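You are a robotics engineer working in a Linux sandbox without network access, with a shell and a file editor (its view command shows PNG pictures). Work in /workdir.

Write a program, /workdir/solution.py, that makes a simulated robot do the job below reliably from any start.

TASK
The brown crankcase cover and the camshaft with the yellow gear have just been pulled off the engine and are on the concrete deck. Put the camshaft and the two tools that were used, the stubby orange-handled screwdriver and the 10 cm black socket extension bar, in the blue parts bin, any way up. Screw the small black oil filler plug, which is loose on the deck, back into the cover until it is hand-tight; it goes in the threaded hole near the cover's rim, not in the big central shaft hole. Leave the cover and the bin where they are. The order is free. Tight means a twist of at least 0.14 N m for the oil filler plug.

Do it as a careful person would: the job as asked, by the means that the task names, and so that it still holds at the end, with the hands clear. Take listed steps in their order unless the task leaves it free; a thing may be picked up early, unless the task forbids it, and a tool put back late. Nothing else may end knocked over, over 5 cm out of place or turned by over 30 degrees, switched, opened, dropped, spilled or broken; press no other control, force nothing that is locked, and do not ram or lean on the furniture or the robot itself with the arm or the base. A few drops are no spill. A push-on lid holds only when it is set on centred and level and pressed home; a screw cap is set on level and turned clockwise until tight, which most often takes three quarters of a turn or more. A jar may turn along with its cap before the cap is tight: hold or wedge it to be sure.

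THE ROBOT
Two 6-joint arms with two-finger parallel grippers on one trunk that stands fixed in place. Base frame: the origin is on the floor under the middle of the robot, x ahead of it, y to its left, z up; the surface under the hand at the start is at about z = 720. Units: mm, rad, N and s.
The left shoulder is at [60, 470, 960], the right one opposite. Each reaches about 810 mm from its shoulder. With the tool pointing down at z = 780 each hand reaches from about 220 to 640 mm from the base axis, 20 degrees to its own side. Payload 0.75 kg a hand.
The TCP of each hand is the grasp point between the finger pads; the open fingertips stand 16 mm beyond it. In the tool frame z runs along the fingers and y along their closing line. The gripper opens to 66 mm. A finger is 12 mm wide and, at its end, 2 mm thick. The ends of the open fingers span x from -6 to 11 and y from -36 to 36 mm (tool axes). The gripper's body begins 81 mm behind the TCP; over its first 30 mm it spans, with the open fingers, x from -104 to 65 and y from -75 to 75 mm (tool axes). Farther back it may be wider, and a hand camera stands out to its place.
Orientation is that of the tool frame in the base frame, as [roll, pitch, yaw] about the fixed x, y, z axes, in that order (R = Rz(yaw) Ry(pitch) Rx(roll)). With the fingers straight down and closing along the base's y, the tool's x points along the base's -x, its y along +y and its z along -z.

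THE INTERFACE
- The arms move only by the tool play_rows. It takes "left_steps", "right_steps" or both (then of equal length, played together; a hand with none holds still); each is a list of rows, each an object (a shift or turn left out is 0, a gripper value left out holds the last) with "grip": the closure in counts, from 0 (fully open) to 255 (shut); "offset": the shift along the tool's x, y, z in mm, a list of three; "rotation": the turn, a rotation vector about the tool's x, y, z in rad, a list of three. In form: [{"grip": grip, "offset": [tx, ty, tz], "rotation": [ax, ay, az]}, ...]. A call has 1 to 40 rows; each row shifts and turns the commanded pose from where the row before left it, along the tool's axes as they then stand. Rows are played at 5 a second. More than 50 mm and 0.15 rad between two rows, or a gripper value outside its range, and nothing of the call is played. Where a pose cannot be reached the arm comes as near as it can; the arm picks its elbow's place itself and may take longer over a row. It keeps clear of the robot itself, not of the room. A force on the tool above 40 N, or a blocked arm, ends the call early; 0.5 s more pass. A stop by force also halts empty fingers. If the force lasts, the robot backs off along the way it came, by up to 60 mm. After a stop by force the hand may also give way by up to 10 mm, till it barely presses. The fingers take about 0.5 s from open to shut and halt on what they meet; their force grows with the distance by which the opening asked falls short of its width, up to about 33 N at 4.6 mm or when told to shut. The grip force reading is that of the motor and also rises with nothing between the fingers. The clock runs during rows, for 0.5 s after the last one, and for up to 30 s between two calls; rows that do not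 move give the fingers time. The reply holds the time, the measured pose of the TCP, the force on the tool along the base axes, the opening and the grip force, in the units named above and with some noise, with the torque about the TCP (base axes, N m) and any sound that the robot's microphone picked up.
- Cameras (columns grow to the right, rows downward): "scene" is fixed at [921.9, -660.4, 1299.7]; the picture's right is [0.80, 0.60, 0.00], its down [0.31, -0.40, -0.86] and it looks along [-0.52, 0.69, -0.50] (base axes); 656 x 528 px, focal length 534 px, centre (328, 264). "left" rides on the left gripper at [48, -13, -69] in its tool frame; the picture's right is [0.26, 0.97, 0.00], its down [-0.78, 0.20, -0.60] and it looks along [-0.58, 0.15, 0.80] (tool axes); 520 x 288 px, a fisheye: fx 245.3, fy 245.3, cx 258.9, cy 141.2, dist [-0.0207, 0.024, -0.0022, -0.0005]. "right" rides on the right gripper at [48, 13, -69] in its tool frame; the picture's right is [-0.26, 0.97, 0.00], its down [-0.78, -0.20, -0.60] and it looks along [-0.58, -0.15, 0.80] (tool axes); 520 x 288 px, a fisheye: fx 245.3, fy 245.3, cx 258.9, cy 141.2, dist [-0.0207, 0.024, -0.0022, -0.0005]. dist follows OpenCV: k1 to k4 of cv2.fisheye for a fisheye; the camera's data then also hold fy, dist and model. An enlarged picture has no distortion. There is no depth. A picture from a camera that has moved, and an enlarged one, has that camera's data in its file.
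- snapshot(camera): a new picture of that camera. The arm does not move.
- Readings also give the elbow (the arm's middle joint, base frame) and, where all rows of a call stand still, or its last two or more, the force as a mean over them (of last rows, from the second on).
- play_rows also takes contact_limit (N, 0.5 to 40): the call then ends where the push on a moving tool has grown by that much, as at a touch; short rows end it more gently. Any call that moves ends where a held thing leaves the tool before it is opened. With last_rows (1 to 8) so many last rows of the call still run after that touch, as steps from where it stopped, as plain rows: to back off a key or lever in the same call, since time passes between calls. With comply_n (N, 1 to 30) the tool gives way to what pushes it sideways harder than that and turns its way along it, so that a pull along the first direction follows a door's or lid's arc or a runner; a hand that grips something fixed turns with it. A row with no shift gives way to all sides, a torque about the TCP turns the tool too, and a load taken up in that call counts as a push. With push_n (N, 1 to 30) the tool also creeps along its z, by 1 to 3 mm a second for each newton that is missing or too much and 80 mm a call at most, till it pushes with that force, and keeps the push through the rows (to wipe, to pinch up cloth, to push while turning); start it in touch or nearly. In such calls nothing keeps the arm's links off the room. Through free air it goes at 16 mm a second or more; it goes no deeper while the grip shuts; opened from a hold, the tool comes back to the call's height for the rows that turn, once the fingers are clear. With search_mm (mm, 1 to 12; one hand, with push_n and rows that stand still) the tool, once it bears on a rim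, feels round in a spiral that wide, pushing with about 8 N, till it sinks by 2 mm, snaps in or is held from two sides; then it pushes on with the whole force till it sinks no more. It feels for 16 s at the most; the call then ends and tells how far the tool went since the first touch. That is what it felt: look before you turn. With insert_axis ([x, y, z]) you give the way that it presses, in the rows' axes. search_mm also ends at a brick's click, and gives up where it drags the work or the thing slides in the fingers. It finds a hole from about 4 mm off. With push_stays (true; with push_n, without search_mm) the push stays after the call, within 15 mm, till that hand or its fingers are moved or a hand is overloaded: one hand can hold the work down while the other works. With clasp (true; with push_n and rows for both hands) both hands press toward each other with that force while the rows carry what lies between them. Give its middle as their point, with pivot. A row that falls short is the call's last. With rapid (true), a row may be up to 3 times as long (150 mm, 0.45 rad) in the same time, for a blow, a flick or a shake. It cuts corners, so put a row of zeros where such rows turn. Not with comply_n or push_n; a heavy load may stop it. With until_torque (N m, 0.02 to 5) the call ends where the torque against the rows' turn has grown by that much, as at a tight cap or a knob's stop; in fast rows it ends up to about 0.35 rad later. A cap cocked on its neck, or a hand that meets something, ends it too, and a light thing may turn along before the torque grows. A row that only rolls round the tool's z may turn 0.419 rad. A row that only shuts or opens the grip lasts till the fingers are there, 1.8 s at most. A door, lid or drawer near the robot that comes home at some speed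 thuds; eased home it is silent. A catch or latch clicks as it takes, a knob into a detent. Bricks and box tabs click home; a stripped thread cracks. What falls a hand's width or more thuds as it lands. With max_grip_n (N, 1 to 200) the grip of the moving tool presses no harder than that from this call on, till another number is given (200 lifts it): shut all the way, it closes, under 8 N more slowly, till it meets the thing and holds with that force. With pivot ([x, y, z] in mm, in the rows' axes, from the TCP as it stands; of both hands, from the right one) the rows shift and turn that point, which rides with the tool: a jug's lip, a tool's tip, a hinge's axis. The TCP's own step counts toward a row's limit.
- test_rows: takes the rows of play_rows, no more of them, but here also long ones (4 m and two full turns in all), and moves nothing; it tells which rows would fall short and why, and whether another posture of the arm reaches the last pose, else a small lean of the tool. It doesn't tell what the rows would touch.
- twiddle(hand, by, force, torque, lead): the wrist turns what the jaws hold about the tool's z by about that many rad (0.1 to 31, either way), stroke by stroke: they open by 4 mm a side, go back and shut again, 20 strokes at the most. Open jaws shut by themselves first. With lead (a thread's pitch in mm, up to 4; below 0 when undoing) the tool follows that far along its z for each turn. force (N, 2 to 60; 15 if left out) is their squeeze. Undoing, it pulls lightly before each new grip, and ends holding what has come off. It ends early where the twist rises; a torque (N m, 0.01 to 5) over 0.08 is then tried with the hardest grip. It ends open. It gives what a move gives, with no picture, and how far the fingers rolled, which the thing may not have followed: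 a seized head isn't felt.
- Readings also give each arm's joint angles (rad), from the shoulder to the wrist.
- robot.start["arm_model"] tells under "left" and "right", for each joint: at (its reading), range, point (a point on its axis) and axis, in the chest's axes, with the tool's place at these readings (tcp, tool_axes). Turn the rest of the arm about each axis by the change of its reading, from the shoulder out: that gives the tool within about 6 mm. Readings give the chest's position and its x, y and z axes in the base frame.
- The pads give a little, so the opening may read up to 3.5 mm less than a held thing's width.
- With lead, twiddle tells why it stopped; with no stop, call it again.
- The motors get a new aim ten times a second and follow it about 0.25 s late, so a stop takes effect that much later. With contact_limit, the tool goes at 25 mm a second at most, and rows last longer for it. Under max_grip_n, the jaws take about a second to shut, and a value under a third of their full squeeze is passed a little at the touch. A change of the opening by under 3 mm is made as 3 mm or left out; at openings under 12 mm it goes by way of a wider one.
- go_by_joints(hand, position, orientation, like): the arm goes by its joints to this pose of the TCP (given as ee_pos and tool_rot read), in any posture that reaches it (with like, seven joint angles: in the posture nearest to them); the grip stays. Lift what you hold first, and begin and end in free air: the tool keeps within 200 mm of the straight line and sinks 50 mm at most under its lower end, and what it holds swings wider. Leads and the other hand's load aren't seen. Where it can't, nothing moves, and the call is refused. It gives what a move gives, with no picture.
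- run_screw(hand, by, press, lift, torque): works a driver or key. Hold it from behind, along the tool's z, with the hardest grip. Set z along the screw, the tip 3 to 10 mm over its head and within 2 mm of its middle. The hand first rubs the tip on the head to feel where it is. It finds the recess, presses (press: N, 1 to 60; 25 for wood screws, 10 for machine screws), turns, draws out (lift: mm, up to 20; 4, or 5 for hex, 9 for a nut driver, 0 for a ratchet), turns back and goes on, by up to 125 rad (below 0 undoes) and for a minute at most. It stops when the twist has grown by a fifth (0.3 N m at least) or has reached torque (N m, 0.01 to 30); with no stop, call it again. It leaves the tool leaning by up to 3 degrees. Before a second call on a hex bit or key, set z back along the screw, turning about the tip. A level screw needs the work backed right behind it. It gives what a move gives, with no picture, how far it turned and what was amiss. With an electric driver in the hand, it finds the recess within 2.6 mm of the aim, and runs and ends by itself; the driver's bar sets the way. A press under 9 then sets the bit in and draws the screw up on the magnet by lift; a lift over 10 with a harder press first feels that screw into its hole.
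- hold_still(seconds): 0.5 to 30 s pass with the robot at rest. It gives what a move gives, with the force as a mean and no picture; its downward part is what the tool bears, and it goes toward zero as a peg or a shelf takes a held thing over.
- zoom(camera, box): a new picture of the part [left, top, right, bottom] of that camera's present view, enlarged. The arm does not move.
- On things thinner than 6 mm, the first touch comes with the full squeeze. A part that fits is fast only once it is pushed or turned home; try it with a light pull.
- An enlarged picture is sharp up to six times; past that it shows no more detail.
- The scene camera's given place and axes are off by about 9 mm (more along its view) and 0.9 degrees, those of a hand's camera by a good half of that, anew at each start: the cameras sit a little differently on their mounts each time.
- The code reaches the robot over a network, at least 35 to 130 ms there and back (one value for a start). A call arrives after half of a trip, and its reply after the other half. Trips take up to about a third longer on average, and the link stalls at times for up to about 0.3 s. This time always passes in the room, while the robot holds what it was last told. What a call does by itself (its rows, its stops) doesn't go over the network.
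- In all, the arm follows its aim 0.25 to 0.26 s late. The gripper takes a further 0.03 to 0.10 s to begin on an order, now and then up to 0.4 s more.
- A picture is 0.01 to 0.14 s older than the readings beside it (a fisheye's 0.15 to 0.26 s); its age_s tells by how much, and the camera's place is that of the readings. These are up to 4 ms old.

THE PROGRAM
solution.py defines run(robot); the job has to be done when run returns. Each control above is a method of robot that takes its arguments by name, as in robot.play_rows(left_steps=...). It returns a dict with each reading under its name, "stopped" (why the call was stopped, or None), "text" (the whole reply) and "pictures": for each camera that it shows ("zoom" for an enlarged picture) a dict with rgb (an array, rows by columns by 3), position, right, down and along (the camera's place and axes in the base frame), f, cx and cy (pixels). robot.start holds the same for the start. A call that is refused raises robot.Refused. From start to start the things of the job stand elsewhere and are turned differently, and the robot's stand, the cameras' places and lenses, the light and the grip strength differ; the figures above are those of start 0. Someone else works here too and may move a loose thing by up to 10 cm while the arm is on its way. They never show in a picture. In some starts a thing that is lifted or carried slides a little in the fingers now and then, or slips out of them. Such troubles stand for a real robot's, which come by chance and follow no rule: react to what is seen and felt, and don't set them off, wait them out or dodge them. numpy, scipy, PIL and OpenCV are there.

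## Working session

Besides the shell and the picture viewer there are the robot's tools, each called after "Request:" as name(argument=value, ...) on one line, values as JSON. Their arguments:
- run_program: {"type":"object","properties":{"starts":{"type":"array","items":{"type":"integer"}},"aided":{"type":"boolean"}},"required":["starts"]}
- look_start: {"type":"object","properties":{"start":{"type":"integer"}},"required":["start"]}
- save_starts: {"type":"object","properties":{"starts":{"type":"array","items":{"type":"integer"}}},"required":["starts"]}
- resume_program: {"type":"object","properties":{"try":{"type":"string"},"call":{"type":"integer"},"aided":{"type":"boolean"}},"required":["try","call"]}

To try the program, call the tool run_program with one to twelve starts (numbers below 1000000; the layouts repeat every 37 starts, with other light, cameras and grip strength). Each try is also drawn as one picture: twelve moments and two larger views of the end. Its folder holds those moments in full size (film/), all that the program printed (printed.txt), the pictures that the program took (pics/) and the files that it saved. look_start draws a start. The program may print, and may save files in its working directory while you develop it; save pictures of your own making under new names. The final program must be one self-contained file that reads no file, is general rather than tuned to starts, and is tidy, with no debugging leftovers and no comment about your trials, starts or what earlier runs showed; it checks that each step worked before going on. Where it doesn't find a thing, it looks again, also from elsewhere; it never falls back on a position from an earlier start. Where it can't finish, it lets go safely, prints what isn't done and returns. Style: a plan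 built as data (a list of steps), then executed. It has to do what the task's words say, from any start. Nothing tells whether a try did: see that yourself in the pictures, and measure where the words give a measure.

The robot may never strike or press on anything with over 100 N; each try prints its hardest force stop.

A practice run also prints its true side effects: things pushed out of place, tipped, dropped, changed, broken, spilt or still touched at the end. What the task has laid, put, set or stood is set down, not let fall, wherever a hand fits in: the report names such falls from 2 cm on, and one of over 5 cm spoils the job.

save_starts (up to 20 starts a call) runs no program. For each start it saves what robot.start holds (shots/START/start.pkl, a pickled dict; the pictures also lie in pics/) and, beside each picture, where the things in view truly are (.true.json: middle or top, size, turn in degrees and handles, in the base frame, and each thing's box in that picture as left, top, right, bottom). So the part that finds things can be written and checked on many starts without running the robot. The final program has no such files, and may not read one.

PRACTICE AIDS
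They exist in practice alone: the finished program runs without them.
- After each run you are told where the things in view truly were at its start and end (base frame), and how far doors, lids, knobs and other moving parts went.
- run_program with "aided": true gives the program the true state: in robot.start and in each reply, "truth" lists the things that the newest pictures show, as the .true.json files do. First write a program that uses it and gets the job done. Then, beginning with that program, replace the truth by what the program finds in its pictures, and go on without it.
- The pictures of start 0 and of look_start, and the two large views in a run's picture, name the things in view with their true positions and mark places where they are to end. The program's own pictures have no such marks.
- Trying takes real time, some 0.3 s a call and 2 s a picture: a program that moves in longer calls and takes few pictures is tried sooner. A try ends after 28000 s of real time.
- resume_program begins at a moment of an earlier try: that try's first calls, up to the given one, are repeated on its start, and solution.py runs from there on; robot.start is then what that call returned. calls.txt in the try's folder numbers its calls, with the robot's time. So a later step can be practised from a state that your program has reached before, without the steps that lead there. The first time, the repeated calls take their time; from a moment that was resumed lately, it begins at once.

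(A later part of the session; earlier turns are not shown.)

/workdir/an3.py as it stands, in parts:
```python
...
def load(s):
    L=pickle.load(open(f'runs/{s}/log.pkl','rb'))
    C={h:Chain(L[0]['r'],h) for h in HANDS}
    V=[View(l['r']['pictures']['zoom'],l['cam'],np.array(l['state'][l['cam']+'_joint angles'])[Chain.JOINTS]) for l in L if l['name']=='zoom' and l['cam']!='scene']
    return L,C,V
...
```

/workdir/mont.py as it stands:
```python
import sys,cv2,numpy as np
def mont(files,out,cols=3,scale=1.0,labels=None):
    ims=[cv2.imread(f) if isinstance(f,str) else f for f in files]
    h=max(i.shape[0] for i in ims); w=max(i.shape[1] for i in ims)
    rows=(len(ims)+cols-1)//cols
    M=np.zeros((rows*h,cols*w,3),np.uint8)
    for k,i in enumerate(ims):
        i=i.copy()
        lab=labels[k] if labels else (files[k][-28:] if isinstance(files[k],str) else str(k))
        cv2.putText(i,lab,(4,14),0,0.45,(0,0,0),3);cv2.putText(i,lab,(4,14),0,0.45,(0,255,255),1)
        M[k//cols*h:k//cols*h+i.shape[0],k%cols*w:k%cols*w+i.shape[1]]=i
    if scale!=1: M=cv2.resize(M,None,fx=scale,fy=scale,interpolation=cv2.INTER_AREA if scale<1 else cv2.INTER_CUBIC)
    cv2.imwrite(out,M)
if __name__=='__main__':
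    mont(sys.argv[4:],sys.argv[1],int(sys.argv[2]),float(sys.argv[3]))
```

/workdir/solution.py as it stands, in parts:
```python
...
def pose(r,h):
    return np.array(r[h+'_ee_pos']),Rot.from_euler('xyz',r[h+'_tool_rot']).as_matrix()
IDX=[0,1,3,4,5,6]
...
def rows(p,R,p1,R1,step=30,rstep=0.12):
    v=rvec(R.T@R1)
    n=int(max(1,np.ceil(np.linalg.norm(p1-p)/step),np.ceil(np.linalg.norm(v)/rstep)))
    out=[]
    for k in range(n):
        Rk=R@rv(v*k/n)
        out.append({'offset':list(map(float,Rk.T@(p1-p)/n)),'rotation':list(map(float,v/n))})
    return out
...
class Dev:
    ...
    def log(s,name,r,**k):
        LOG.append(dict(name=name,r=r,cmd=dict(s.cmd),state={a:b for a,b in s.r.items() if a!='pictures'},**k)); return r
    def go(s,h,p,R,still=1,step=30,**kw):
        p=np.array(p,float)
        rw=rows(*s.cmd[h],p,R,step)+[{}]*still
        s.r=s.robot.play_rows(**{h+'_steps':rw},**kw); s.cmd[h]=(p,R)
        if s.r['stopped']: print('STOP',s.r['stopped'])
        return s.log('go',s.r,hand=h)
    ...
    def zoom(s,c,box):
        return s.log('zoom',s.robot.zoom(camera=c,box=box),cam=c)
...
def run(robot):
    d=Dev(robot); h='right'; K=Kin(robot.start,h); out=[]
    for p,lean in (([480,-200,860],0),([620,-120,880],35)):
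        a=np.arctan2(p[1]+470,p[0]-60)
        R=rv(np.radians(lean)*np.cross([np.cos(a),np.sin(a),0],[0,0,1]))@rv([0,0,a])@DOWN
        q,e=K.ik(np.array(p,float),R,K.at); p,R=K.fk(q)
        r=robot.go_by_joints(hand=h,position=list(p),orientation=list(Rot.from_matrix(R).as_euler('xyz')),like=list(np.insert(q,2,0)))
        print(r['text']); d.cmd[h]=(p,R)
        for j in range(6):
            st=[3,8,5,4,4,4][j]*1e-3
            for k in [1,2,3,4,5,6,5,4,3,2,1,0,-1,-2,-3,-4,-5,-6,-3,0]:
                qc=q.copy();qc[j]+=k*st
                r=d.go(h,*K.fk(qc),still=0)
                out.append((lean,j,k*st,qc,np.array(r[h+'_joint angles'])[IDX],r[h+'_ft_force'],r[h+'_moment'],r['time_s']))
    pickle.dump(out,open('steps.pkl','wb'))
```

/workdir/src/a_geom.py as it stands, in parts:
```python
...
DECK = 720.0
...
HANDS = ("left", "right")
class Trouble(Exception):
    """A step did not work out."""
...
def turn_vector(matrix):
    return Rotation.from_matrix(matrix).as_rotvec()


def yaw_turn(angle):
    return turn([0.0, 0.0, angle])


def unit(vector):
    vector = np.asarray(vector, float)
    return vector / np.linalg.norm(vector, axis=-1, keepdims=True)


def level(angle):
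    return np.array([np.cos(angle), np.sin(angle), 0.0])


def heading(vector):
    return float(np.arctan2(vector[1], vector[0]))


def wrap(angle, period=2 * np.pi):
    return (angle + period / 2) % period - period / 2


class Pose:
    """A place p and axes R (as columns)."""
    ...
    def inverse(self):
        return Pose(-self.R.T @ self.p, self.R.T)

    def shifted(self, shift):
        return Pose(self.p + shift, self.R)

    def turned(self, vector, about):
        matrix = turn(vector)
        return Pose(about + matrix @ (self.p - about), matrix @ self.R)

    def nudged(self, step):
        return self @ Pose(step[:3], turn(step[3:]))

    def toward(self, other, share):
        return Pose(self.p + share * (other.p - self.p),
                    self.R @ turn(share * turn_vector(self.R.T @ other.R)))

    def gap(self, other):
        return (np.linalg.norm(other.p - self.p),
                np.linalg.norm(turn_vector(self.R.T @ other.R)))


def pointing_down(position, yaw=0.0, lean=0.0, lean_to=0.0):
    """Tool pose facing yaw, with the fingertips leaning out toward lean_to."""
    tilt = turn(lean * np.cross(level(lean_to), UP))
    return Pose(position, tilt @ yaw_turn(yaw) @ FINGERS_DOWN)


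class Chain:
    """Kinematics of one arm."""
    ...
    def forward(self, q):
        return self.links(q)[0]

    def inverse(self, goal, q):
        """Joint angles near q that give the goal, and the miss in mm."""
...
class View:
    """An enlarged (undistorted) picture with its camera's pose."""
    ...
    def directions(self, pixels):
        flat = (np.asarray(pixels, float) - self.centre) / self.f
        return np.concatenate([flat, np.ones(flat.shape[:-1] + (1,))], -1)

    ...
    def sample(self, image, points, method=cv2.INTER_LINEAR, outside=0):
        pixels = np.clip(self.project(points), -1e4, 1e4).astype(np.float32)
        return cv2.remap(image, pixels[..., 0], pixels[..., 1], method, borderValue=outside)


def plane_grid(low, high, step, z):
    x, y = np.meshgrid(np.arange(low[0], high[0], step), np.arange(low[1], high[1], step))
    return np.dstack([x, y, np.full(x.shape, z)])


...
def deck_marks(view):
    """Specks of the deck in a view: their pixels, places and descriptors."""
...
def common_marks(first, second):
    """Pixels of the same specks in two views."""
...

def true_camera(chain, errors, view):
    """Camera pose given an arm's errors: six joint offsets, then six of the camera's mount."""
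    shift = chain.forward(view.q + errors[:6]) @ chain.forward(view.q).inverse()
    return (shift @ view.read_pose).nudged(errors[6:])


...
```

```bash
cd /workdir
python3 - <<'E'
import re
s=open('src/a_geom.py').read()
a=s.index('def true_camera'); 
s=s[:a]+'''ERROR_SPREAD = np.r_[0.010, 0.006, 0.006, 0.06, 0.06, 0.04,   # joint offsets
                     5.0, 5.0, 1.5, 0.005, 0.005,             # shift and tilt of the arm's foot
                     5.0, 5.0, 5.0, 0.007, 0.007, 0.007]      # the camera's mount


def true_foot(chain, errors):
    """The rigid shift by which an arm's foot differs from the model."""
    return Pose(errors[6:9]).turned([errors[9], errors[10], 0.0], chain.shoulder)


def true_camera(chain, errors, view):
    tool = true_foot(chain, errors) @ chain.forward(view.q + errors[:6])
    return (tool @ chain.forward(view.q).inverse() @ view.read_pose).nudged(errors[11:])


def calibrate(chains, views):
    """Errors of each arm under which all views agree on the deck, and their uncertainty."""
    marks = [deck_marks(view) for view in views]
    links = []
    for i, j in itertools.combinations(range(len(views)), 2):
        if marks[i] and marks[j] and views[i].pose.gap(views[j].pose)[0] < 520:
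            shared = common_marks(marks[i], marks[j])
            if shared:
                links.append((i, j, views[i].directions(shared[0]), views[j].directions(shared[1])))
    if not links:
        raise Trouble("the deck's texture could not be followed from view to view")
    owner = [np.concatenate([[link[k]] * len(link[2]) for link in links]) for k in (0, 1)]
    rays = [np.concatenate([link[k] for link in links]) for k in (2, 3)]
    count = len(ERROR_SPREAD)
    spread = np.r_[ERROR_SPREAD, ERROR_SPREAD, ([0.25] * 3 + [0.001] * 3) * len(views)]
    x = np.zeros(len(spread))

    def camera(view, values):
        return true_camera(chains[view.hand], values[:count], view).nudged(values[count:])

    def ground(pose, directions):
        along = directions @ pose.R.T
        return pose.p[:2] + along[:, :2] * (DECK - pose.p[2]) / along[:, 2:]

    columns = [np.r_[count * HANDS.index(view.hand) + np.arange(count), 2 * count + 6 * n + np.arange(6)]
               for n, view in enumerate(views)]
    for tolerance in (30, 10, 3, 1, 0.6, 0.6, 0.6):
        misses, J = np.zeros((len(owner[0]), 2)), np.zeros((len(owner[0]), 2, len(x)))
        for n, (view, own) in enumerate(zip(views, columns)):
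            values = (x * spread)[own]
            poses = [camera(view, values + step) for step in np.diag(1e-3 * spread[own])]
            for side, sign in ((0, 1), (1, -1)):
                seen = owner[side] == n
                places = ground(camera(view, values), rays[side][seen])
                misses[seen] += sign * places
                for column, pose in zip(own, poses):
                    J[seen, :, column] += sign * (ground(pose, rays[side][seen]) - places) / 1e-3
        weights = 1 / (0.6 * np.sqrt(1 + (misses ** 2).sum(1) / tolerance ** 2))
        J = (J * weights[:, None, None]).reshape(-1, len(x))
        normal = J.T @ J + np.eye(len(x))
        x -= np.linalg.solve(normal, J.T @ (misses * weights[:, None]).ravel() + x)
    for view, own in zip(views, columns):
        view.pose = camera(view, (x * spread)[own])
    doubt = np.sqrt(np.diag(np.linalg.inv(normal))) * spread
    return (dict(zip(HANDS, (x * spread)[:2 * count].reshape(2, -1))),
            dict(zip(HANDS, doubt[:2 * count].reshape(2, -1))))
'''
open('src/a_geom.py','w').write(s)
E
cat > src/b_arm.py <<'E'


# ---------------------------------------------------------------- arms

WIDE_BOX = [80, 0, 440, 150]
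FULL_OPENING = 66.0


class Arm:
    """One arm, moved in calibrated coordinates with its joints' friction allowed for."""

    def __init__(self, cell, hand):
        self.cell, self.robot, self.hand = cell, cell.robot, hand
        self.side = 1 if hand == "left" else -1
        self.chain = Chain(cell.robot.start, hand)
        self.errors = np.zeros(len(ERROR_SPREAD))
        self.lens = cell.robot.start["pictures"][hand]
        axes = np.c_[self.lens["right"], self.lens["down"], self.lens["along"]]
        self.mount = self.read_pose().inverse() @ Pose(self.lens["position"], axes)
        self.aim = self.q + self.lag(self.q, np.zeros(6))
        self.slack = np.zeros(6)
        self.bias = np.zeros(6)

    def reading(self, name):
        return self.cell.state[f"{self.hand}_{name}"]

    def read_pose(self):
        return Pose(self.reading("ee_pos"), Rotation.from_euler("xyz", self.reading("tool_rot")).as_matrix())

    @property
    def q(self):
        return np.array(self.reading("joint angles"))[Chain.JOINTS]

    @property
    def pose(self):
        return self.tool_at(self.q)

    @property
    def opening(self):
        return self.reading("grip_width")

    def tool_at(self, q):
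        return true_foot(self.chain, self.errors) @ self.chain.forward(q + self.errors[:6])

    def camera_at(self, tool):
        return (tool @ self.mount).nudged(self.errors[11:])

    def bearing(self, point):
        return heading(point - self.chain.shoulder)

    def joints_for(self, goal, near=None, bend=0.2):
        """Joint readings that put the tool at the goal, or None if it is out of reach."""
        if near is None:
            out = self.bearing(goal.p)
            roll = wrap(heading(goal.R[:, 1]) - np.pi / 2 - out)
            near = np.array([-self.side * out, 0.4, 1.3, 0.0, 1.2, -self.side * roll])
        goal = true_foot(self.chain, self.errors).inverse() @ goal
        q, miss = self.chain.inverse(goal, near + self.errors[:6])
        q = q - self.errors[:6]
        inside = np.all((q > self.chain.limits[:, 0] + 0.07) & (q < self.chain.limits[:, 1] - 0.07))
        return q if miss < 0.1 and inside and q[2] > bend and q[4] > 0.12 else None

    def lag(self, q, slack):
        """How far each joint's aim must lead it; slack is -1 or 1 for a joint that moves."""
        middle = np.array([0.5, -28, -5, 0, -1, 0.5])
        half = np.array([3, 21, 6, 3.5, 4.5, 4])
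        return 1e-3 * (middle + half * slack)

    def jump(self, goal):
        """Go by the joints, through free air."""
        q = self.joints_for(goal)
        if q is None:
            raise Trouble(f"the {self.hand} arm cannot reach {goal.p.round()}")
        self.slack = np.clip((q - self.q) / 0.02, -1, 1)
        self.aim = q + self.lag(q, self.slack)
        self.bias = np.zeros(6)
        pose = self.chain.forward(self.aim)
        self.cell.call("go_by_joints", hand=self.hand, position=pose.p.tolist(),
                       orientation=Rotation.from_matrix(pose.R).as_euler("xyz").tolist(),
                       like=np.insert(self.aim, 2, 0.0).tolist())

    def play(self, aims, **options):
        """Play rows that lead through the given joint aims; tells why they were stopped."""
        rows, last = [], self.chain.forward(self.aim)
        for aim in aims:
            start, end = last, self.chain.forward(aim)
            shift, angle = start.gap(end)
            parts = int(max(shift / 45, angle / 0.14)) + 1
            for k in range(parts):
                pose = start.toward(end, (k + 1) / parts)
                step = last.inverse() @ pose
                rows.append({"offset": step.p.tolist(), "rotation": turn_vector(step.R).tolist()})
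                last = pose
        self.aim = aims[-1]
        for first in range(0, len(rows), 40):
            stopped = self.cell.call("play_rows", **{f"{self.hand}_steps": rows[first:first + 40]}, **options)
            if stopped:
                self.aim = self.q + self.lag(self.q, self.slack)
                return stopped
        return None

    def follow(self, goals, pace=25.0, **options):
        """Go in straight lines through the goals, at pace mm a row."""
        q, last, aims = self.q, self.pose, []
        for goal in goals:
            shift, angle = last.gap(goal)
            parts = int(max(shift, 200 * angle) / pace) + 1
            for k in range(parts):
                ahead = self.joints_for(last.toward(goal, (k + 1) / parts), q, bend=0.1)
                if ahead is None:
                    raise Trouble(f"the {self.hand} arm cannot reach {goal.p.round()}")
                self.slack = np.clip(self.slack + (ahead - q) / 0.0015, -1, 1)
                q = ahead
                aims.append(q + self.lag(q, self.slack) + self.bias)
            last = goal
        return self.play(aims, **options)

    def settle(self, goal, tolerance=1.0, tries=8):
        """Work the tool onto the goal in free air."""
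        for _ in range(tries):
            shift, angle = self.pose.gap(goal)
            if shift < tolerance and angle < 0.012 * tolerance:
                return True
            self.bias += 0.5 * np.clip(self.joints_for(goal, self.q, bend=0.1) - self.q, -0.02, 0.02)
            self.follow([goal])
        return False

    def grip(self, opening, force=200):
        closure = int(round(255 * (1 - opening / FULL_OPENING)))
        self.cell.call("play_rows", **{f"{self.hand}_steps": [{"grip": closure}]}, max_grip_n=force)

    def look(self, target=None, radius=0.0):
        """A wide view, or an enlarged one of a ball round the target."""
        box = WIDE_BOX
        if target is not None:
            local = self.camera_at(self.pose).inverse()(target)
            angle = np.arctan2(np.hypot(*local[:2]), local[2])
            middle = self.lens["f"] * angle * unit(local[:2]) + [self.lens["cx"], self.lens["cy"]]
            half = max(self.lens["f"] * np.arctan(radius / np.linalg.norm(local)), 35)
            size = self.lens["rgb"].shape[1::-1]
            box = np.r_[np.clip(middle - half, 0, np.subtract(size, 20)), np.clip(middle + half, 20, size)]
        reply = self.robot.zoom(camera=self.hand, box=[int(edge) for edge in box])
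        view = View(reply["pictures"]["zoom"], self.hand, self.q)
        view.pose = true_camera(self.chain, self.errors, view)
        return view
E
cat > src/x_cell.py <<'E'
import pickle
LOG=[]
class Cell:
    def __init__(self, robot):
        self.robot, self.state = robot, robot.start
        self.arms = {h: Arm(self, h) for h in HANDS}
    def call(self, name, **arguments):
        self.state = getattr(self.robot, name)(**arguments)
        LOG.append((name,{k:v for k,v in self.state.items() if k not in('pictures','text')},{h:(a.aim.copy(),a.slack.copy()) for h,a in self.arms.items()}))
        if self.state['stopped']: print('STOPPED',name,self.state['stopped'])
        return self.state["stopped"]
    def rest(self,t=0.5): self.call('hold_still',seconds=t)
SURVEY = [(330, 260, 1030, 0, 10, 180), (300, 420, 1000, 80, 8, 0), (430, 400, 970, 35, 14, 90),
          (540, 300, 1000, -10, 18, 0), (500, 190, 990, -60, 12, -90), (400, 190, 960, -110, 12, 120),
          (420, 200, 1010, -20, 15, 150), (320, 220, 980, -150, 10, -30), (350,380,1040,-70,10,-150)]
def survey(cell):
    views=[]
    for x,y,z,yaw,lean,to in SURVEY:
        for a in cell.arms.values():
            a.jump(pointing_down([x,a.side*y,z],a.side*np.radians(yaw),np.radians(lean),a.side*np.radians(to)))
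        cell.rest()
        views+=[a.look() for a in cell.arms.values()]
    e,d=calibrate({h:a.chain for h,a in cell.arms.items()},views)
    np.set_printoptions(precision=1,suppress=True,linewidth=170)
    SC=np.array([1e3]*6+[1]*3+[1e3]*2+[1]*3+[1e3]*3)
    for h,a in cell.arms.items(): a.errors=e[h]; print(h,e[h]*SC,'\n  +-',d[h]*SC)
    return views
def plain(v): return dict(rgb=v.rgb,hand=v.hand,q=v.q,p=v.pose.p,R=v.pose.R,f=v.f,centre=v.centre,rp=v.read_pose.p,rR=v.read_pose.R)
E
cat > src/x_exp1.py <<'E'
def run(robot):
    cell=Cell(robot); views=survey(cell); L,R=cell.arms['left'],cell.arms['right']
    T={}
    for r in [robot.start]+[l[1] for l in LOG]:
        for t in r.get('truth',[]):
            if 'centre' in t: T[t['name']]=t
    out={'survey':[plain(v) for v in views],'truth':T,'errors':{h:a.errors for h,a in cell.arms.items()},'start':robot.start}
    t=T['crankcase cover'];hole=Pose([*t['centre'][:2],0],yaw_turn(np.radians(t['yaw'])))([-73.5,-38,776])
    def around(a,name,c,rad,dist,zs):
        out[name]=[]; b=a.bearing(c)
        for dy,(d,z) in zip((-50,0,50,20),zs):
            yaw=b+np.radians(dy)
            for lean in (0,10,20,30,40):
                g=pointing_down([*(c-d*level(yaw))[:2],z],yaw,np.radians(lean),b)
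                if a.joints_for(g) is not None: break
            else: continue
            a.follow([g]); n=len(LOG); ok=a.settle(g); print(name,'settle',ok,len(LOG)-n,np.round(a.pose.gap(g),4)); cell.rest()
            out[name].append(plain(a.look(c,rad)))
    def park(a): a.follow([a.pose.shifted([0,0,max(0,960-a.pose.p[2])]) if a.joints_for(a.pose.shifted([0,0,max(0,960-a.pose.p[2])])) is not None else a.pose]); a.jump(pointing_down([330,a.side*420,1020]))
    park(L); R.jump(pointing_down([450,-200,950]))
    around(R,'hole',hole,55,0,[(50,850),(20,860),(50,850),(100,830)])
    if 'oil filler plug' in T: around(R,'plug',np.array(T['oil filler plug']['centre']),45,0,[(60,820),(20,820),(60,820),(110,820)])
    try: print(robot.zoom(camera='right',box=[200,-60,320,60])['pictures']['zoom']['cy'])
    except robot.Refused as e: print('refused',e)
    park(R)
    for name,rad,zs in (('camshaft',110,[(90,930),(130,930),(90,930),(20,930)]),('extension bar',75,[(30,900),(10,900)]),('stubby screwdriver',75,[(30,900),(10,900)]),('parts bin',170,[(120,960),(80,960),(120,960)])):
        around(L,name,np.array(T[name]['centre']),rad,0,zs)
    out['log']=LOG
    pickle.dump(out,open('data.pkl','wb'))
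E
cat src/a_geom.py src/b_arm.py src/x_cell.py src/x_exp1.py > solution.py
python3 - <<'E'
import pickle
exec(open('solution.py').read())
class R: start=pickle.load(open('shots/0/start.pkl','rb'))
c=Cell(R)
for x,y,z,yaw,lean,to in SURVEY:
    print([np.round(a.joints_for(pointing_down([x,a.side*y,z],a.side*np.radians(yaw),np.radians(lean),a.side*np.radians(to))),2) for a in c.arms.values()])
E
```

```text
[array([0.6 , 0.04, 1.63, 0.1 , 1.61, 0.6 ]), array([0.6 , 0.04, 1.63, 0.1 , 1.61, 0.6 ])]Traceback (most recent call last):
  File "<stdin>", line 6, in <module>
    return _wrapfunc(a, 'round', decimals=decimals, out=out)
    return _wrapit(obj, method, *args, **kwds)
    result = getattr(arr, method)(*args, **kwds)
TypeError: unsupported operand type(s) for *: 'NoneType' and 'float'
```

```bash
cd /workdir; cat > t1.py <<'E'
import pickle
exec(open('solution.py').read())
class R: start=pickle.load(open('shots/0/start.pkl','rb'))
c=Cell(R)
for x,y,z,yaw,lean,to in SURVEY:
    for a in c.arms.values():
        g=pointing_down([x,a.side*y,z],a.side*np.radians(yaw),np.radians(lean),a.side*np.radians(to))
        out = a.bearing(g.p); roll = wrap(heading(g.R[:, 1]) - np.pi / 2 - out)
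        near = np.array([-a.side * out, 0.4, 1.3, 0.0, 1.2, -a.side * roll])
        q,m=a.chain.inverse(g,near); print(a.hand,near.round(2),q.round(2),round(m,2),a.joints_for(g) is not None)
E
python3 t1.py
```

```text
left [ 0.66  0.4   1.3   0.    1.2  -0.66] [0.6  0.04 1.63 0.1  1.61 0.6 ] 0.0 True
right [ 0.66  0.4   1.3   0.    1.2  -0.66] [0.6  0.04 1.63 0.1  1.61 0.6 ] 0.0 True
left [ 0.2  0.4  1.3  0.   1.2 -1.6] [ 0.23 -0.45  2.21 -0.03  1.24 -4.65] 0.0 False
right [ 0.21  0.4   1.3   0.    1.2  -1.6 ] [ 0.23 -0.45  2.22 -0.03  1.24 -4.65] 0.0 False
left [ 0.19  0.4   1.3   0.    1.2  -0.81] [ 0.31  0.14  1.72 -0.24  1.37  0.98] 0.01 True
right [ 0.19  0.4   1.3   0.    1.2  -0.81] [ 0.31  0.14  1.72 -0.24  1.37  0.98] 0.01 True
left [ 0.34  0.4   1.3   0.    1.2  -0.17] [ 0.39  0.33  1.36 -0.13  1.17  0.24] 0.0 True
right [ 0.34  0.4   1.3   0.    1.2  -0.17] [ 0.39  0.33  1.36 -0.13  1.17  0.24] 0.0 True
left [0.57 0.4  1.3  0.   1.2  0.49] [ 0.5   0.52  1.07  0.18  1.45 -0.56] 0.02 True
right [0.57 0.4  1.3  0.   1.2  0.49] [ 0.5   0.52  1.07  0.18  1.45 -0.56] 0.02 True
left [0.69 0.4  1.3  0.   1.2  1.22] [ 0.72  0.45  1.29 -0.07  1.6  -1.2 ] 0.0 True
right [0.69 0.4  1.3  0.   1.2  1.22] [ 0.72  0.45  1.29 -0.07  1.6  -1.2 ] 0.0 True
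left [ 0.64  0.4   1.3   0.    1.2  -0.29] [0.63 0.52 1.   0.03 1.88 0.29] 0.0 True
right [ 0.64  0.4   1.3   0.    1.2  -0.29] [0.63 0.52 1.   0.03 1.87 0.29] 0.0 True
left [0.77 0.4  1.3  0.   1.2  1.86] [ 0.79 -0.07  1.93 -0.05  1.11  4.48] 0.0 False
right [0.77 0.4  1.3  0.   1.2  1.86] [ 0.79 -0.07  1.93 -0.05  1.11  4.48] 0.0 False
left [0.3  0.4  1.3  0.   1.2  0.92] [ 0.22 -0.1   1.76  0.12  1.61 -1.  ] 0.0 True
right [0.3  0.4  1.3  0.   1.2  0.92] [ 0.22 -0.1   1.76  0.12  1.61 -1.  ] 0.0 True
```

```bash
cd /workdir; sed -i 's/1.2, -self.side \* roll\])/1.2, self.side * roll])/' src/b_arm.py; sed -i 's/-a.side \* roll/a.side * roll/' t1.py; cat src/a_geom.py src/b_arm.py src/x_cell.py src/x_exp1.py > solution.py; python3 t1.py | grep -c True
```

```text
18
```

Request:
run_program(starts=[2,12], aided=true)

```text
start 2: the program ran to its end; ended at 186 s after 189 calls; force stops 0; side effects: none; picture: runs/006_start2/film.png
truly, at the start (base frame, mm): camshaft middle [390.0, 205.0, 793.0], turned 170.0 degrees; parts bin top [573.0, 378.0, 724.0], turned 74.0 degrees; stubby screwdriver middle [348.0, 397.0, 734.0], turned -91.0 degrees; parts bin middle [573.0, 378.0, 782.0], turned 74.0 degrees; extension bar middle [272.0, 77.0, 729.0], turned 110.0 degrees; crankcase cover middle [469.0, -31.0, 748.0], turned 85.0 degrees; oil filler plug middle [550.0, -190.0, 738.0], turned 0.0 degrees
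truly, at the end (base frame, mm): camshaft middle [390.0, 205.0, 793.0], turned 170.0 degrees; parts bin top [573.0, 378.0, 724.0], turned 74.0 degrees; stubby screwdriver middle [348.0, 397.0, 734.0], turned -91.0 degrees; parts bin middle [573.0, 378.0, 782.0], turned 74.0 degrees; extension bar middle [272.0, 77.0, 729.0], turned 110.0 degrees; crankcase cover middle [469.0, -31.0, 748.0], turned 85.0 degrees; parts bag middle [876.0, 361.0, 813.0], turned -98.0 degrees; oil filler plug middle [550.0, -190.0, 738.0], turned 0.0 degrees; cover bolt middle [760.0, -457.0, 916.0], turned 73.0 degrees; cover bolt middle [761.0, -410.0, 916.0], turned 85.0 degrees
left [  1.3  -4.3   5.6  -9.4  -3.5 -11.   -3.    0.1   0.1   1.2   1.9  -4.1  -2.2  13.1   1.1  -5.2  -2.8] 
  +- [5.1 1.9 1.9 1.1 1.9 6.9 4.3 3.6 0.8 1.2 1.6 0.3 0.3 0.4 0.5 4.1 5.5]
right [-10.1   1.9   0.8  39.   15.5 -24.2   3.1  -0.    0.7   1.9  -3.3  -0.7   2.9  -4.3  -1.5  -4.3  -4.1] 
  +- [5.1 2.4 2.1 1.2 2.  7.  4.3 3.6 0.8 1.5 1.9 0.4 0.3 0.4 0.5 4.1 5.5]
hole settle True 2 [1. 0.]
hole settle True 0 [0.9 0. ]
hole settle False 8 [2.5 0. ]
hole settle True 1 [0.7 0. ]
plug settle True 5 [0.2 0. ]
plug settle True 2 [0.9 0. ]
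plug settle True 1 [1. 0.]
plug settle False 8 [1.5 0. ]
refused -60 is not a number from 0 to 288
camshaft settle True 3 [0.4 0. ]
camshaft settle False 8 [2.9 0. ]
camshaft settle True 4 [0.5 0. ]
camshaft settle True 1 [1. 0.]
extension bar settle True 4 [0.9 0. ]
extension bar settle True 3 [1. 0.]
stubby screwdriver settle False 8 [3.2 0. ]
stubby screwdriver settle False 8 [2.8 0. ]
parts bin settle False 8 [1.6 0. ]
parts bin settle True 0 [0.6 0. ]
parts bin settle True 7 [0.7 0. ]

start 12: the program ran to its end; ended at 229 s after 221 calls; force stops 0; side effects: none; picture: runs/006_start12/film.png
truly, at the start (base frame, mm): camshaft middle [424.0, 166.0, 793.0], turned 142.0 degrees; parts bin top [605.0, 201.0, 724.0], turned -163.0 degrees; stubby screwdriver middle [304.0, 287.0, 734.0], turned 32.0 degrees; parts bin middle [605.0, 201.0, 782.0], turned -163.0 degrees; extension bar middle [307.0, -2.0, 729.0], turned 163.0 degrees; crankcase cover middle [551.0, -139.0, 748.0], turned -5.0 degrees; oil filler plug middle [600.0, -290.0, 738.0], turned 0.0 degrees
truly, at the end (base frame, mm): camshaft middle [424.0, 166.0, 793.0], turned 142.0 degrees; parts bin top [605.0, 201.0, 724.0], turned -163.0 degrees; stubby screwdriver middle [304.0, 287.0, 734.0], turned 32.0 degrees; parts bin middle [605.0, 201.0, 782.0], turned -163.0 degrees; extension bar middle [307.0, -2.0, 729.0], turned 163.0 degrees; crankcase cover middle [551.0, -139.0, 748.0], turned -5.0 degrees; oil filler plug middle [600.0, -290.0, 738.0], turned 0.0 degrees
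left [  1.9  -1.3  -0.7 -12.9 -12.9  39.4  -2.    0.2  -0.4   0.6   3.2   2.7   0.4  -2.1  -1.5   4.1   1. ] 
  +- [5.1 2.2 2.1 1.1 1.9 6.9 4.3 3.6 0.8 1.3 1.7 0.4 0.3 0.4 0.5 4.1 5.5]
right [ -5.8  -0.   -5.7  30.6  -6.2 -37.1   2.   -0.1   1.1   1.4   3.1  -6.6   0.2  -9.3  -3.8   0.7  -0.1] 
  +- [5.1 2.3 2.2 1.1 2.  6.9 4.3 3.6 0.8 1.4 1.8 0.4 0.3 0.4 0.5 4.1 5.5]
hole settle True 5 [0.6 0. ]
hole settle False 8 [2.2 0. ]
hole settle True 6 [0.7 0. ]
hole settle True 4 [0.9 0. ]
plug settle True 2 [0.9 0. ]
plug settle True 1 [0.8 0. ]
plug settle True 4 [0.7 0. ]
plug settle True 1 [0.9 0. ]
refused -60 is not a number from 0 to 288
camshaft settle True 2 [0.5 0. ]
camshaft settle False 8 [2.9 0. ]
camshaft settle False 8 [1.6 0. ]
camshaft settle False 8 [3.2 0. ]
extension bar settle False 8 [1.6 0. ]
extension bar settle False 8 [0.8 0. ]
stubby screwdriver settle False 8 [3. 0.]
stubby screwdriver settle False 8 [3.1 0. ]
parts bin settle False 8 [1.2 0. ]
parts bin settle False 8 [2.5 0. ]
parts bin settle False 8 [2.1 0. ]
```

```bash
cd /workdir
cat > lib.py <<'E'
import pickle,sys,glob,time
for f in sorted(glob.glob('src/[a-w]_*.py')): exec(open(f).read())
from mont import mont
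np.set_printoptions(precision=1,suppress=True,linewidth=170)
def unplain(d):
    v=View.__new__(View); v.rgb=d['rgb'];v.hand=d['hand'];v.q=d['q'];v.pose=Pose(d['p'],d['R']);v.f=d['f'];v.centre=d['centre'];v.read_pose=Pose(d['rp'],d['rR']); return v
def data(s):
    D=pickle.load(open(f'runs/{s}/data.pkl','rb'))
    for k,v in D.items():
        if isinstance(v,list) and v and isinstance(v[0],dict) and 'rgb' in v[0]: D[k]=[unplain(x) for x in v]
    return D
def bgr(v): return np.ascontiguousarray(v.rgb[...,::-1])
E
python3 - <<'E'
exec(open('lib.py').read())
D=data('006_start2')
mont([bgr(v) for k in('hole','plug','camshaft') for v in D[k]],'v/a.png',4,0.95)
mont([bgr(v) for k in('extension bar','stubby screwdriver','parts bin') for v in D[k]],'v/b.png',4,0.95)
E
```

```text
(no output)
```

View /workdir/v/a.png

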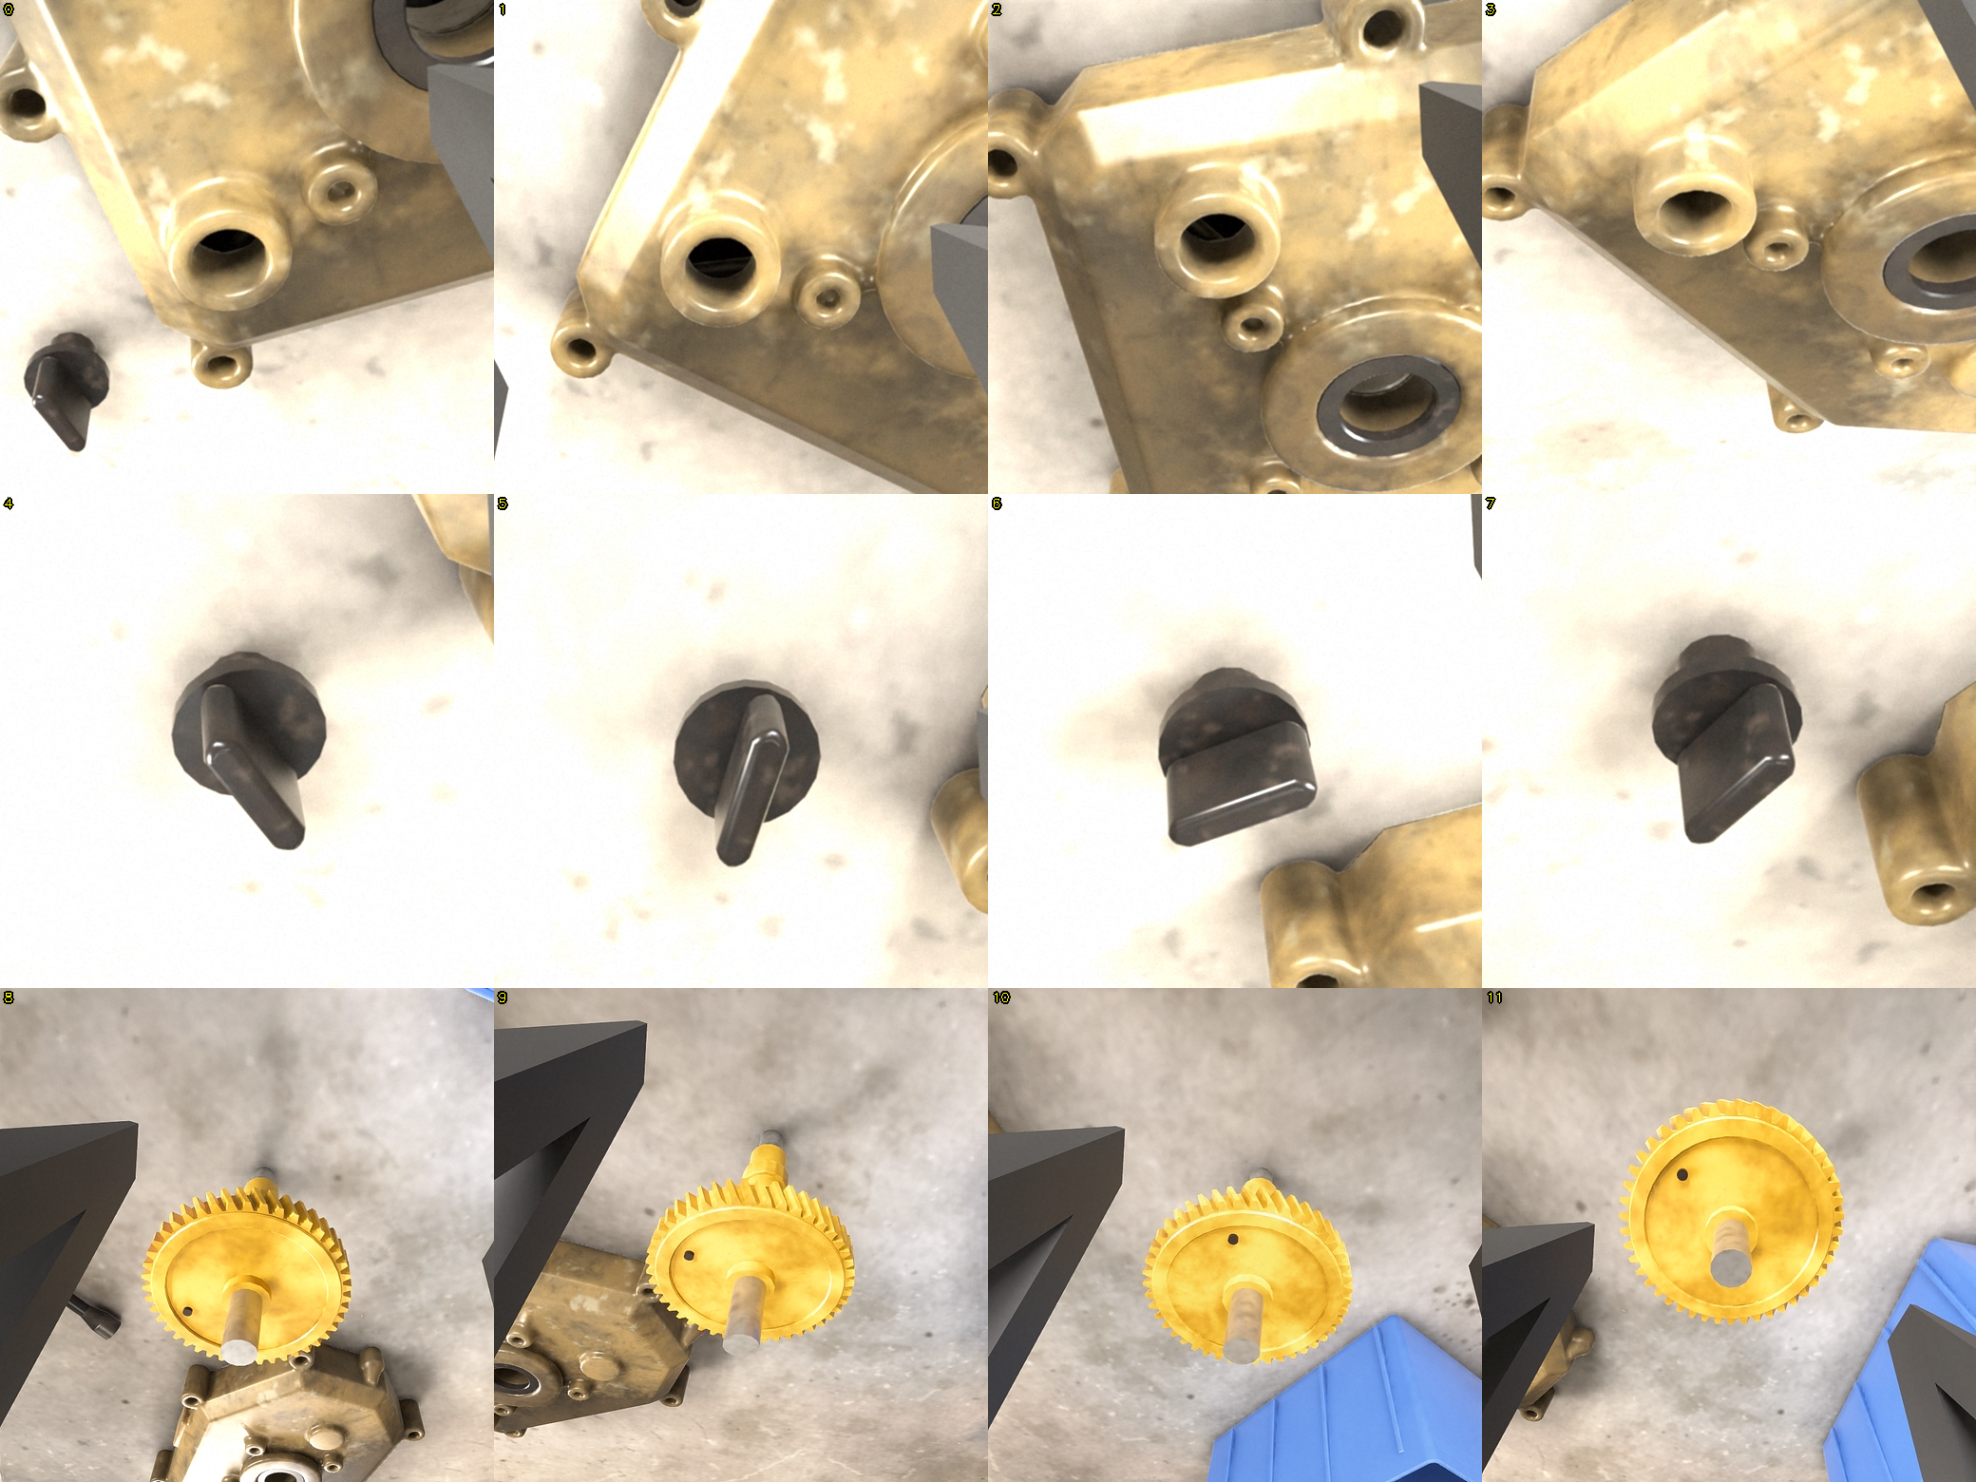

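View /workdir/v/b.png

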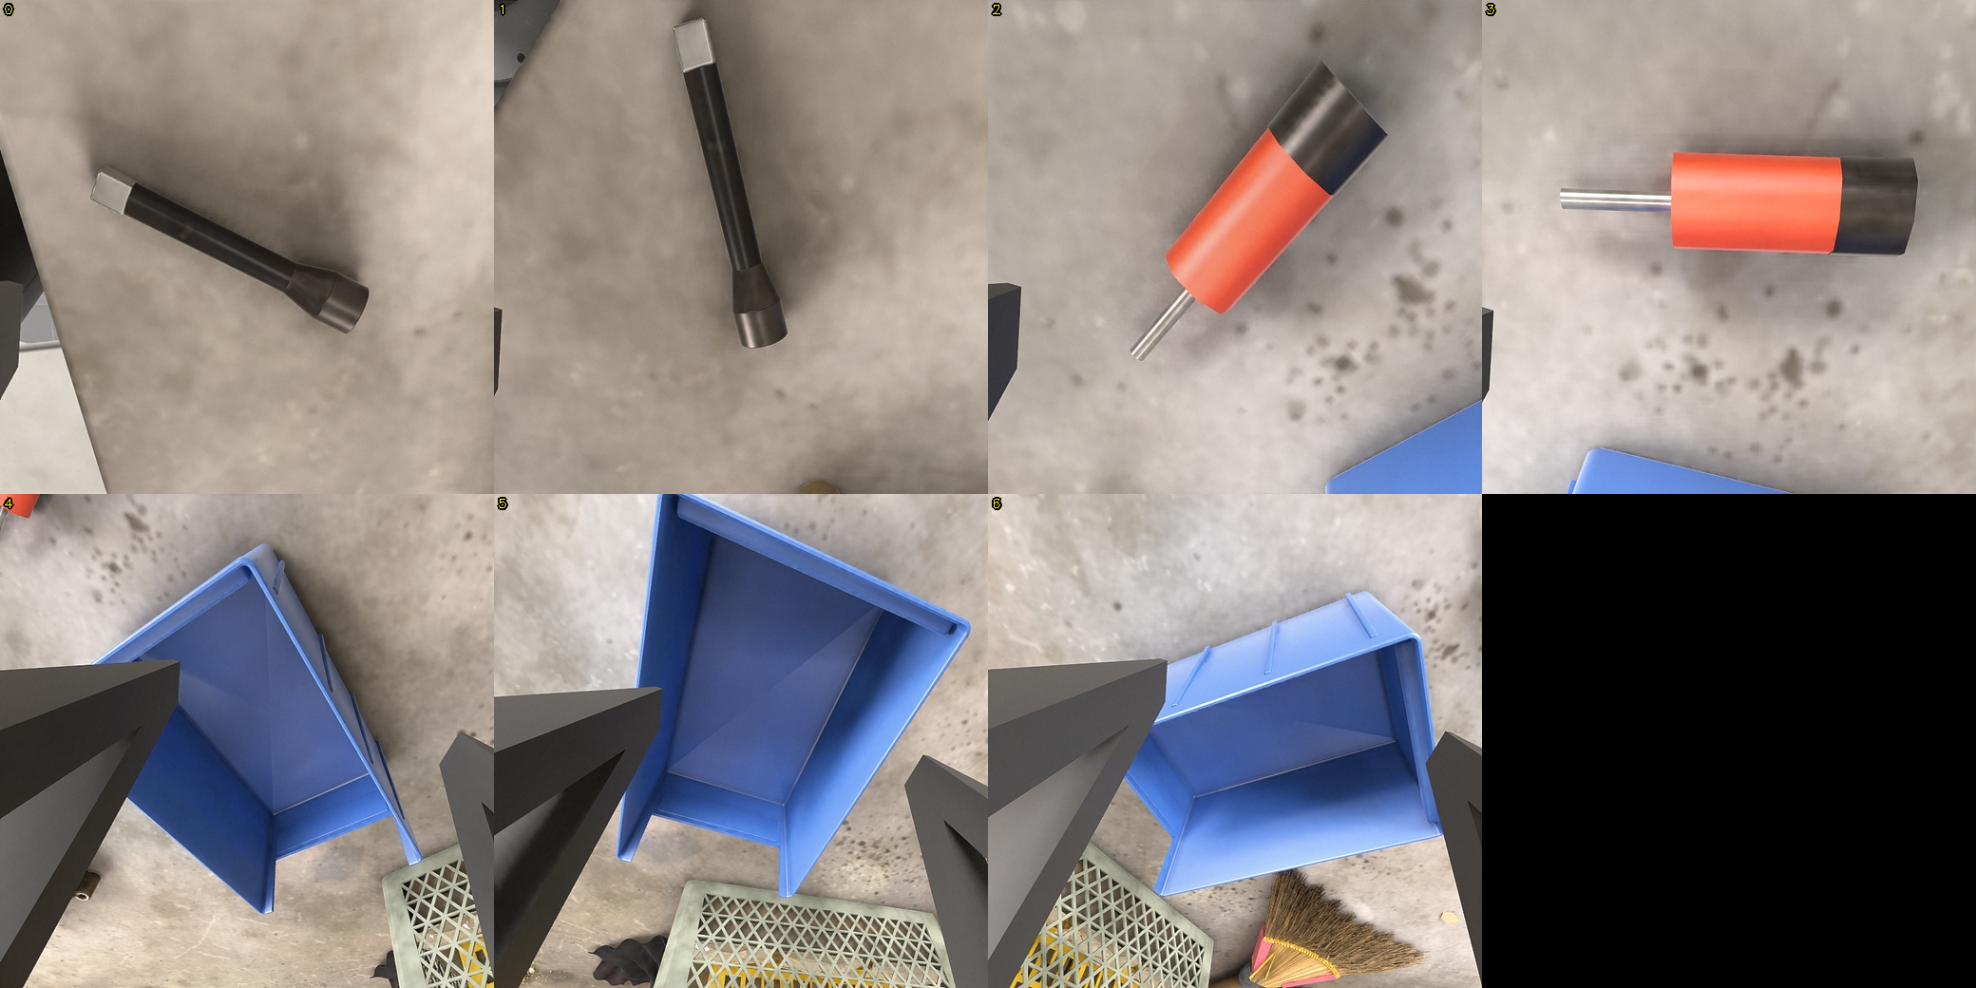

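```bash
cd /workdir; cat > an7.py <<'E'
exec(open('lib.py').read())
ims=[]
for s in('006_start2','006_start12'):
    D=data(s)
    class R: start=D['start']
    class C: robot=R; state=R.start
    for h,sg in(('right',-1),('right',1),('left',1)):
        a=Arm(C,h); a.errors=D['errors'][h]
        V=[v for v in D['survey'] if v.hand==h]; v=V[0]; v.pose=a.camera_at(Pose([0,0,0]))
        print(h,v.pose.p,v.f,v.centre)
        g=plane_grid([-40,-50],[40,30],0.125,0); P=np.dstack([g[...,0],np.full(g.shape[:2],33.*sg),g[...,1]])
        im=v.sample(np.median([bgr(w) for w in V],0).astype(np.uint8),P,cv2.INTER_CUBIC); im=(255*(im/255.)**0.5).astype(np.uint8)
        for x in range(-30,40,10): im[::3,int((x+40)*8)]=(0,0,255); cv2.putText(im,str(x),(int((x+40)*8),630),0,.4,(255,0,0))
        for z in list(range(-40,30,10))+[16]: im[int((z+50)*8),::3]=(0,0,255); cv2.putText(im,str(z),(2,int((z+50)*8)),0,.4,(255,0,0))
        ims.append(im)
mont(ims,'v/a.png',3,0.8)
E
python3 an7.py
```

```text
right [ 48.8  11.9 -73.8] 244.3 [256.9 356.2]
right [ 48.8  11.9 -73.8] 244.3 [256.9 356.2]
left [ 40.1 -14.8 -57.8] 244.3 [256.9 356.2]
right [ 55.8   8.3 -75.8] 244.3 [256.9 356.2]
right [ 55.8   8.3 -75.8] 244.3 [256.9 356.2]
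left [ 48.5 -10.4 -71.7] 244.3 [256.9 356.2]
```

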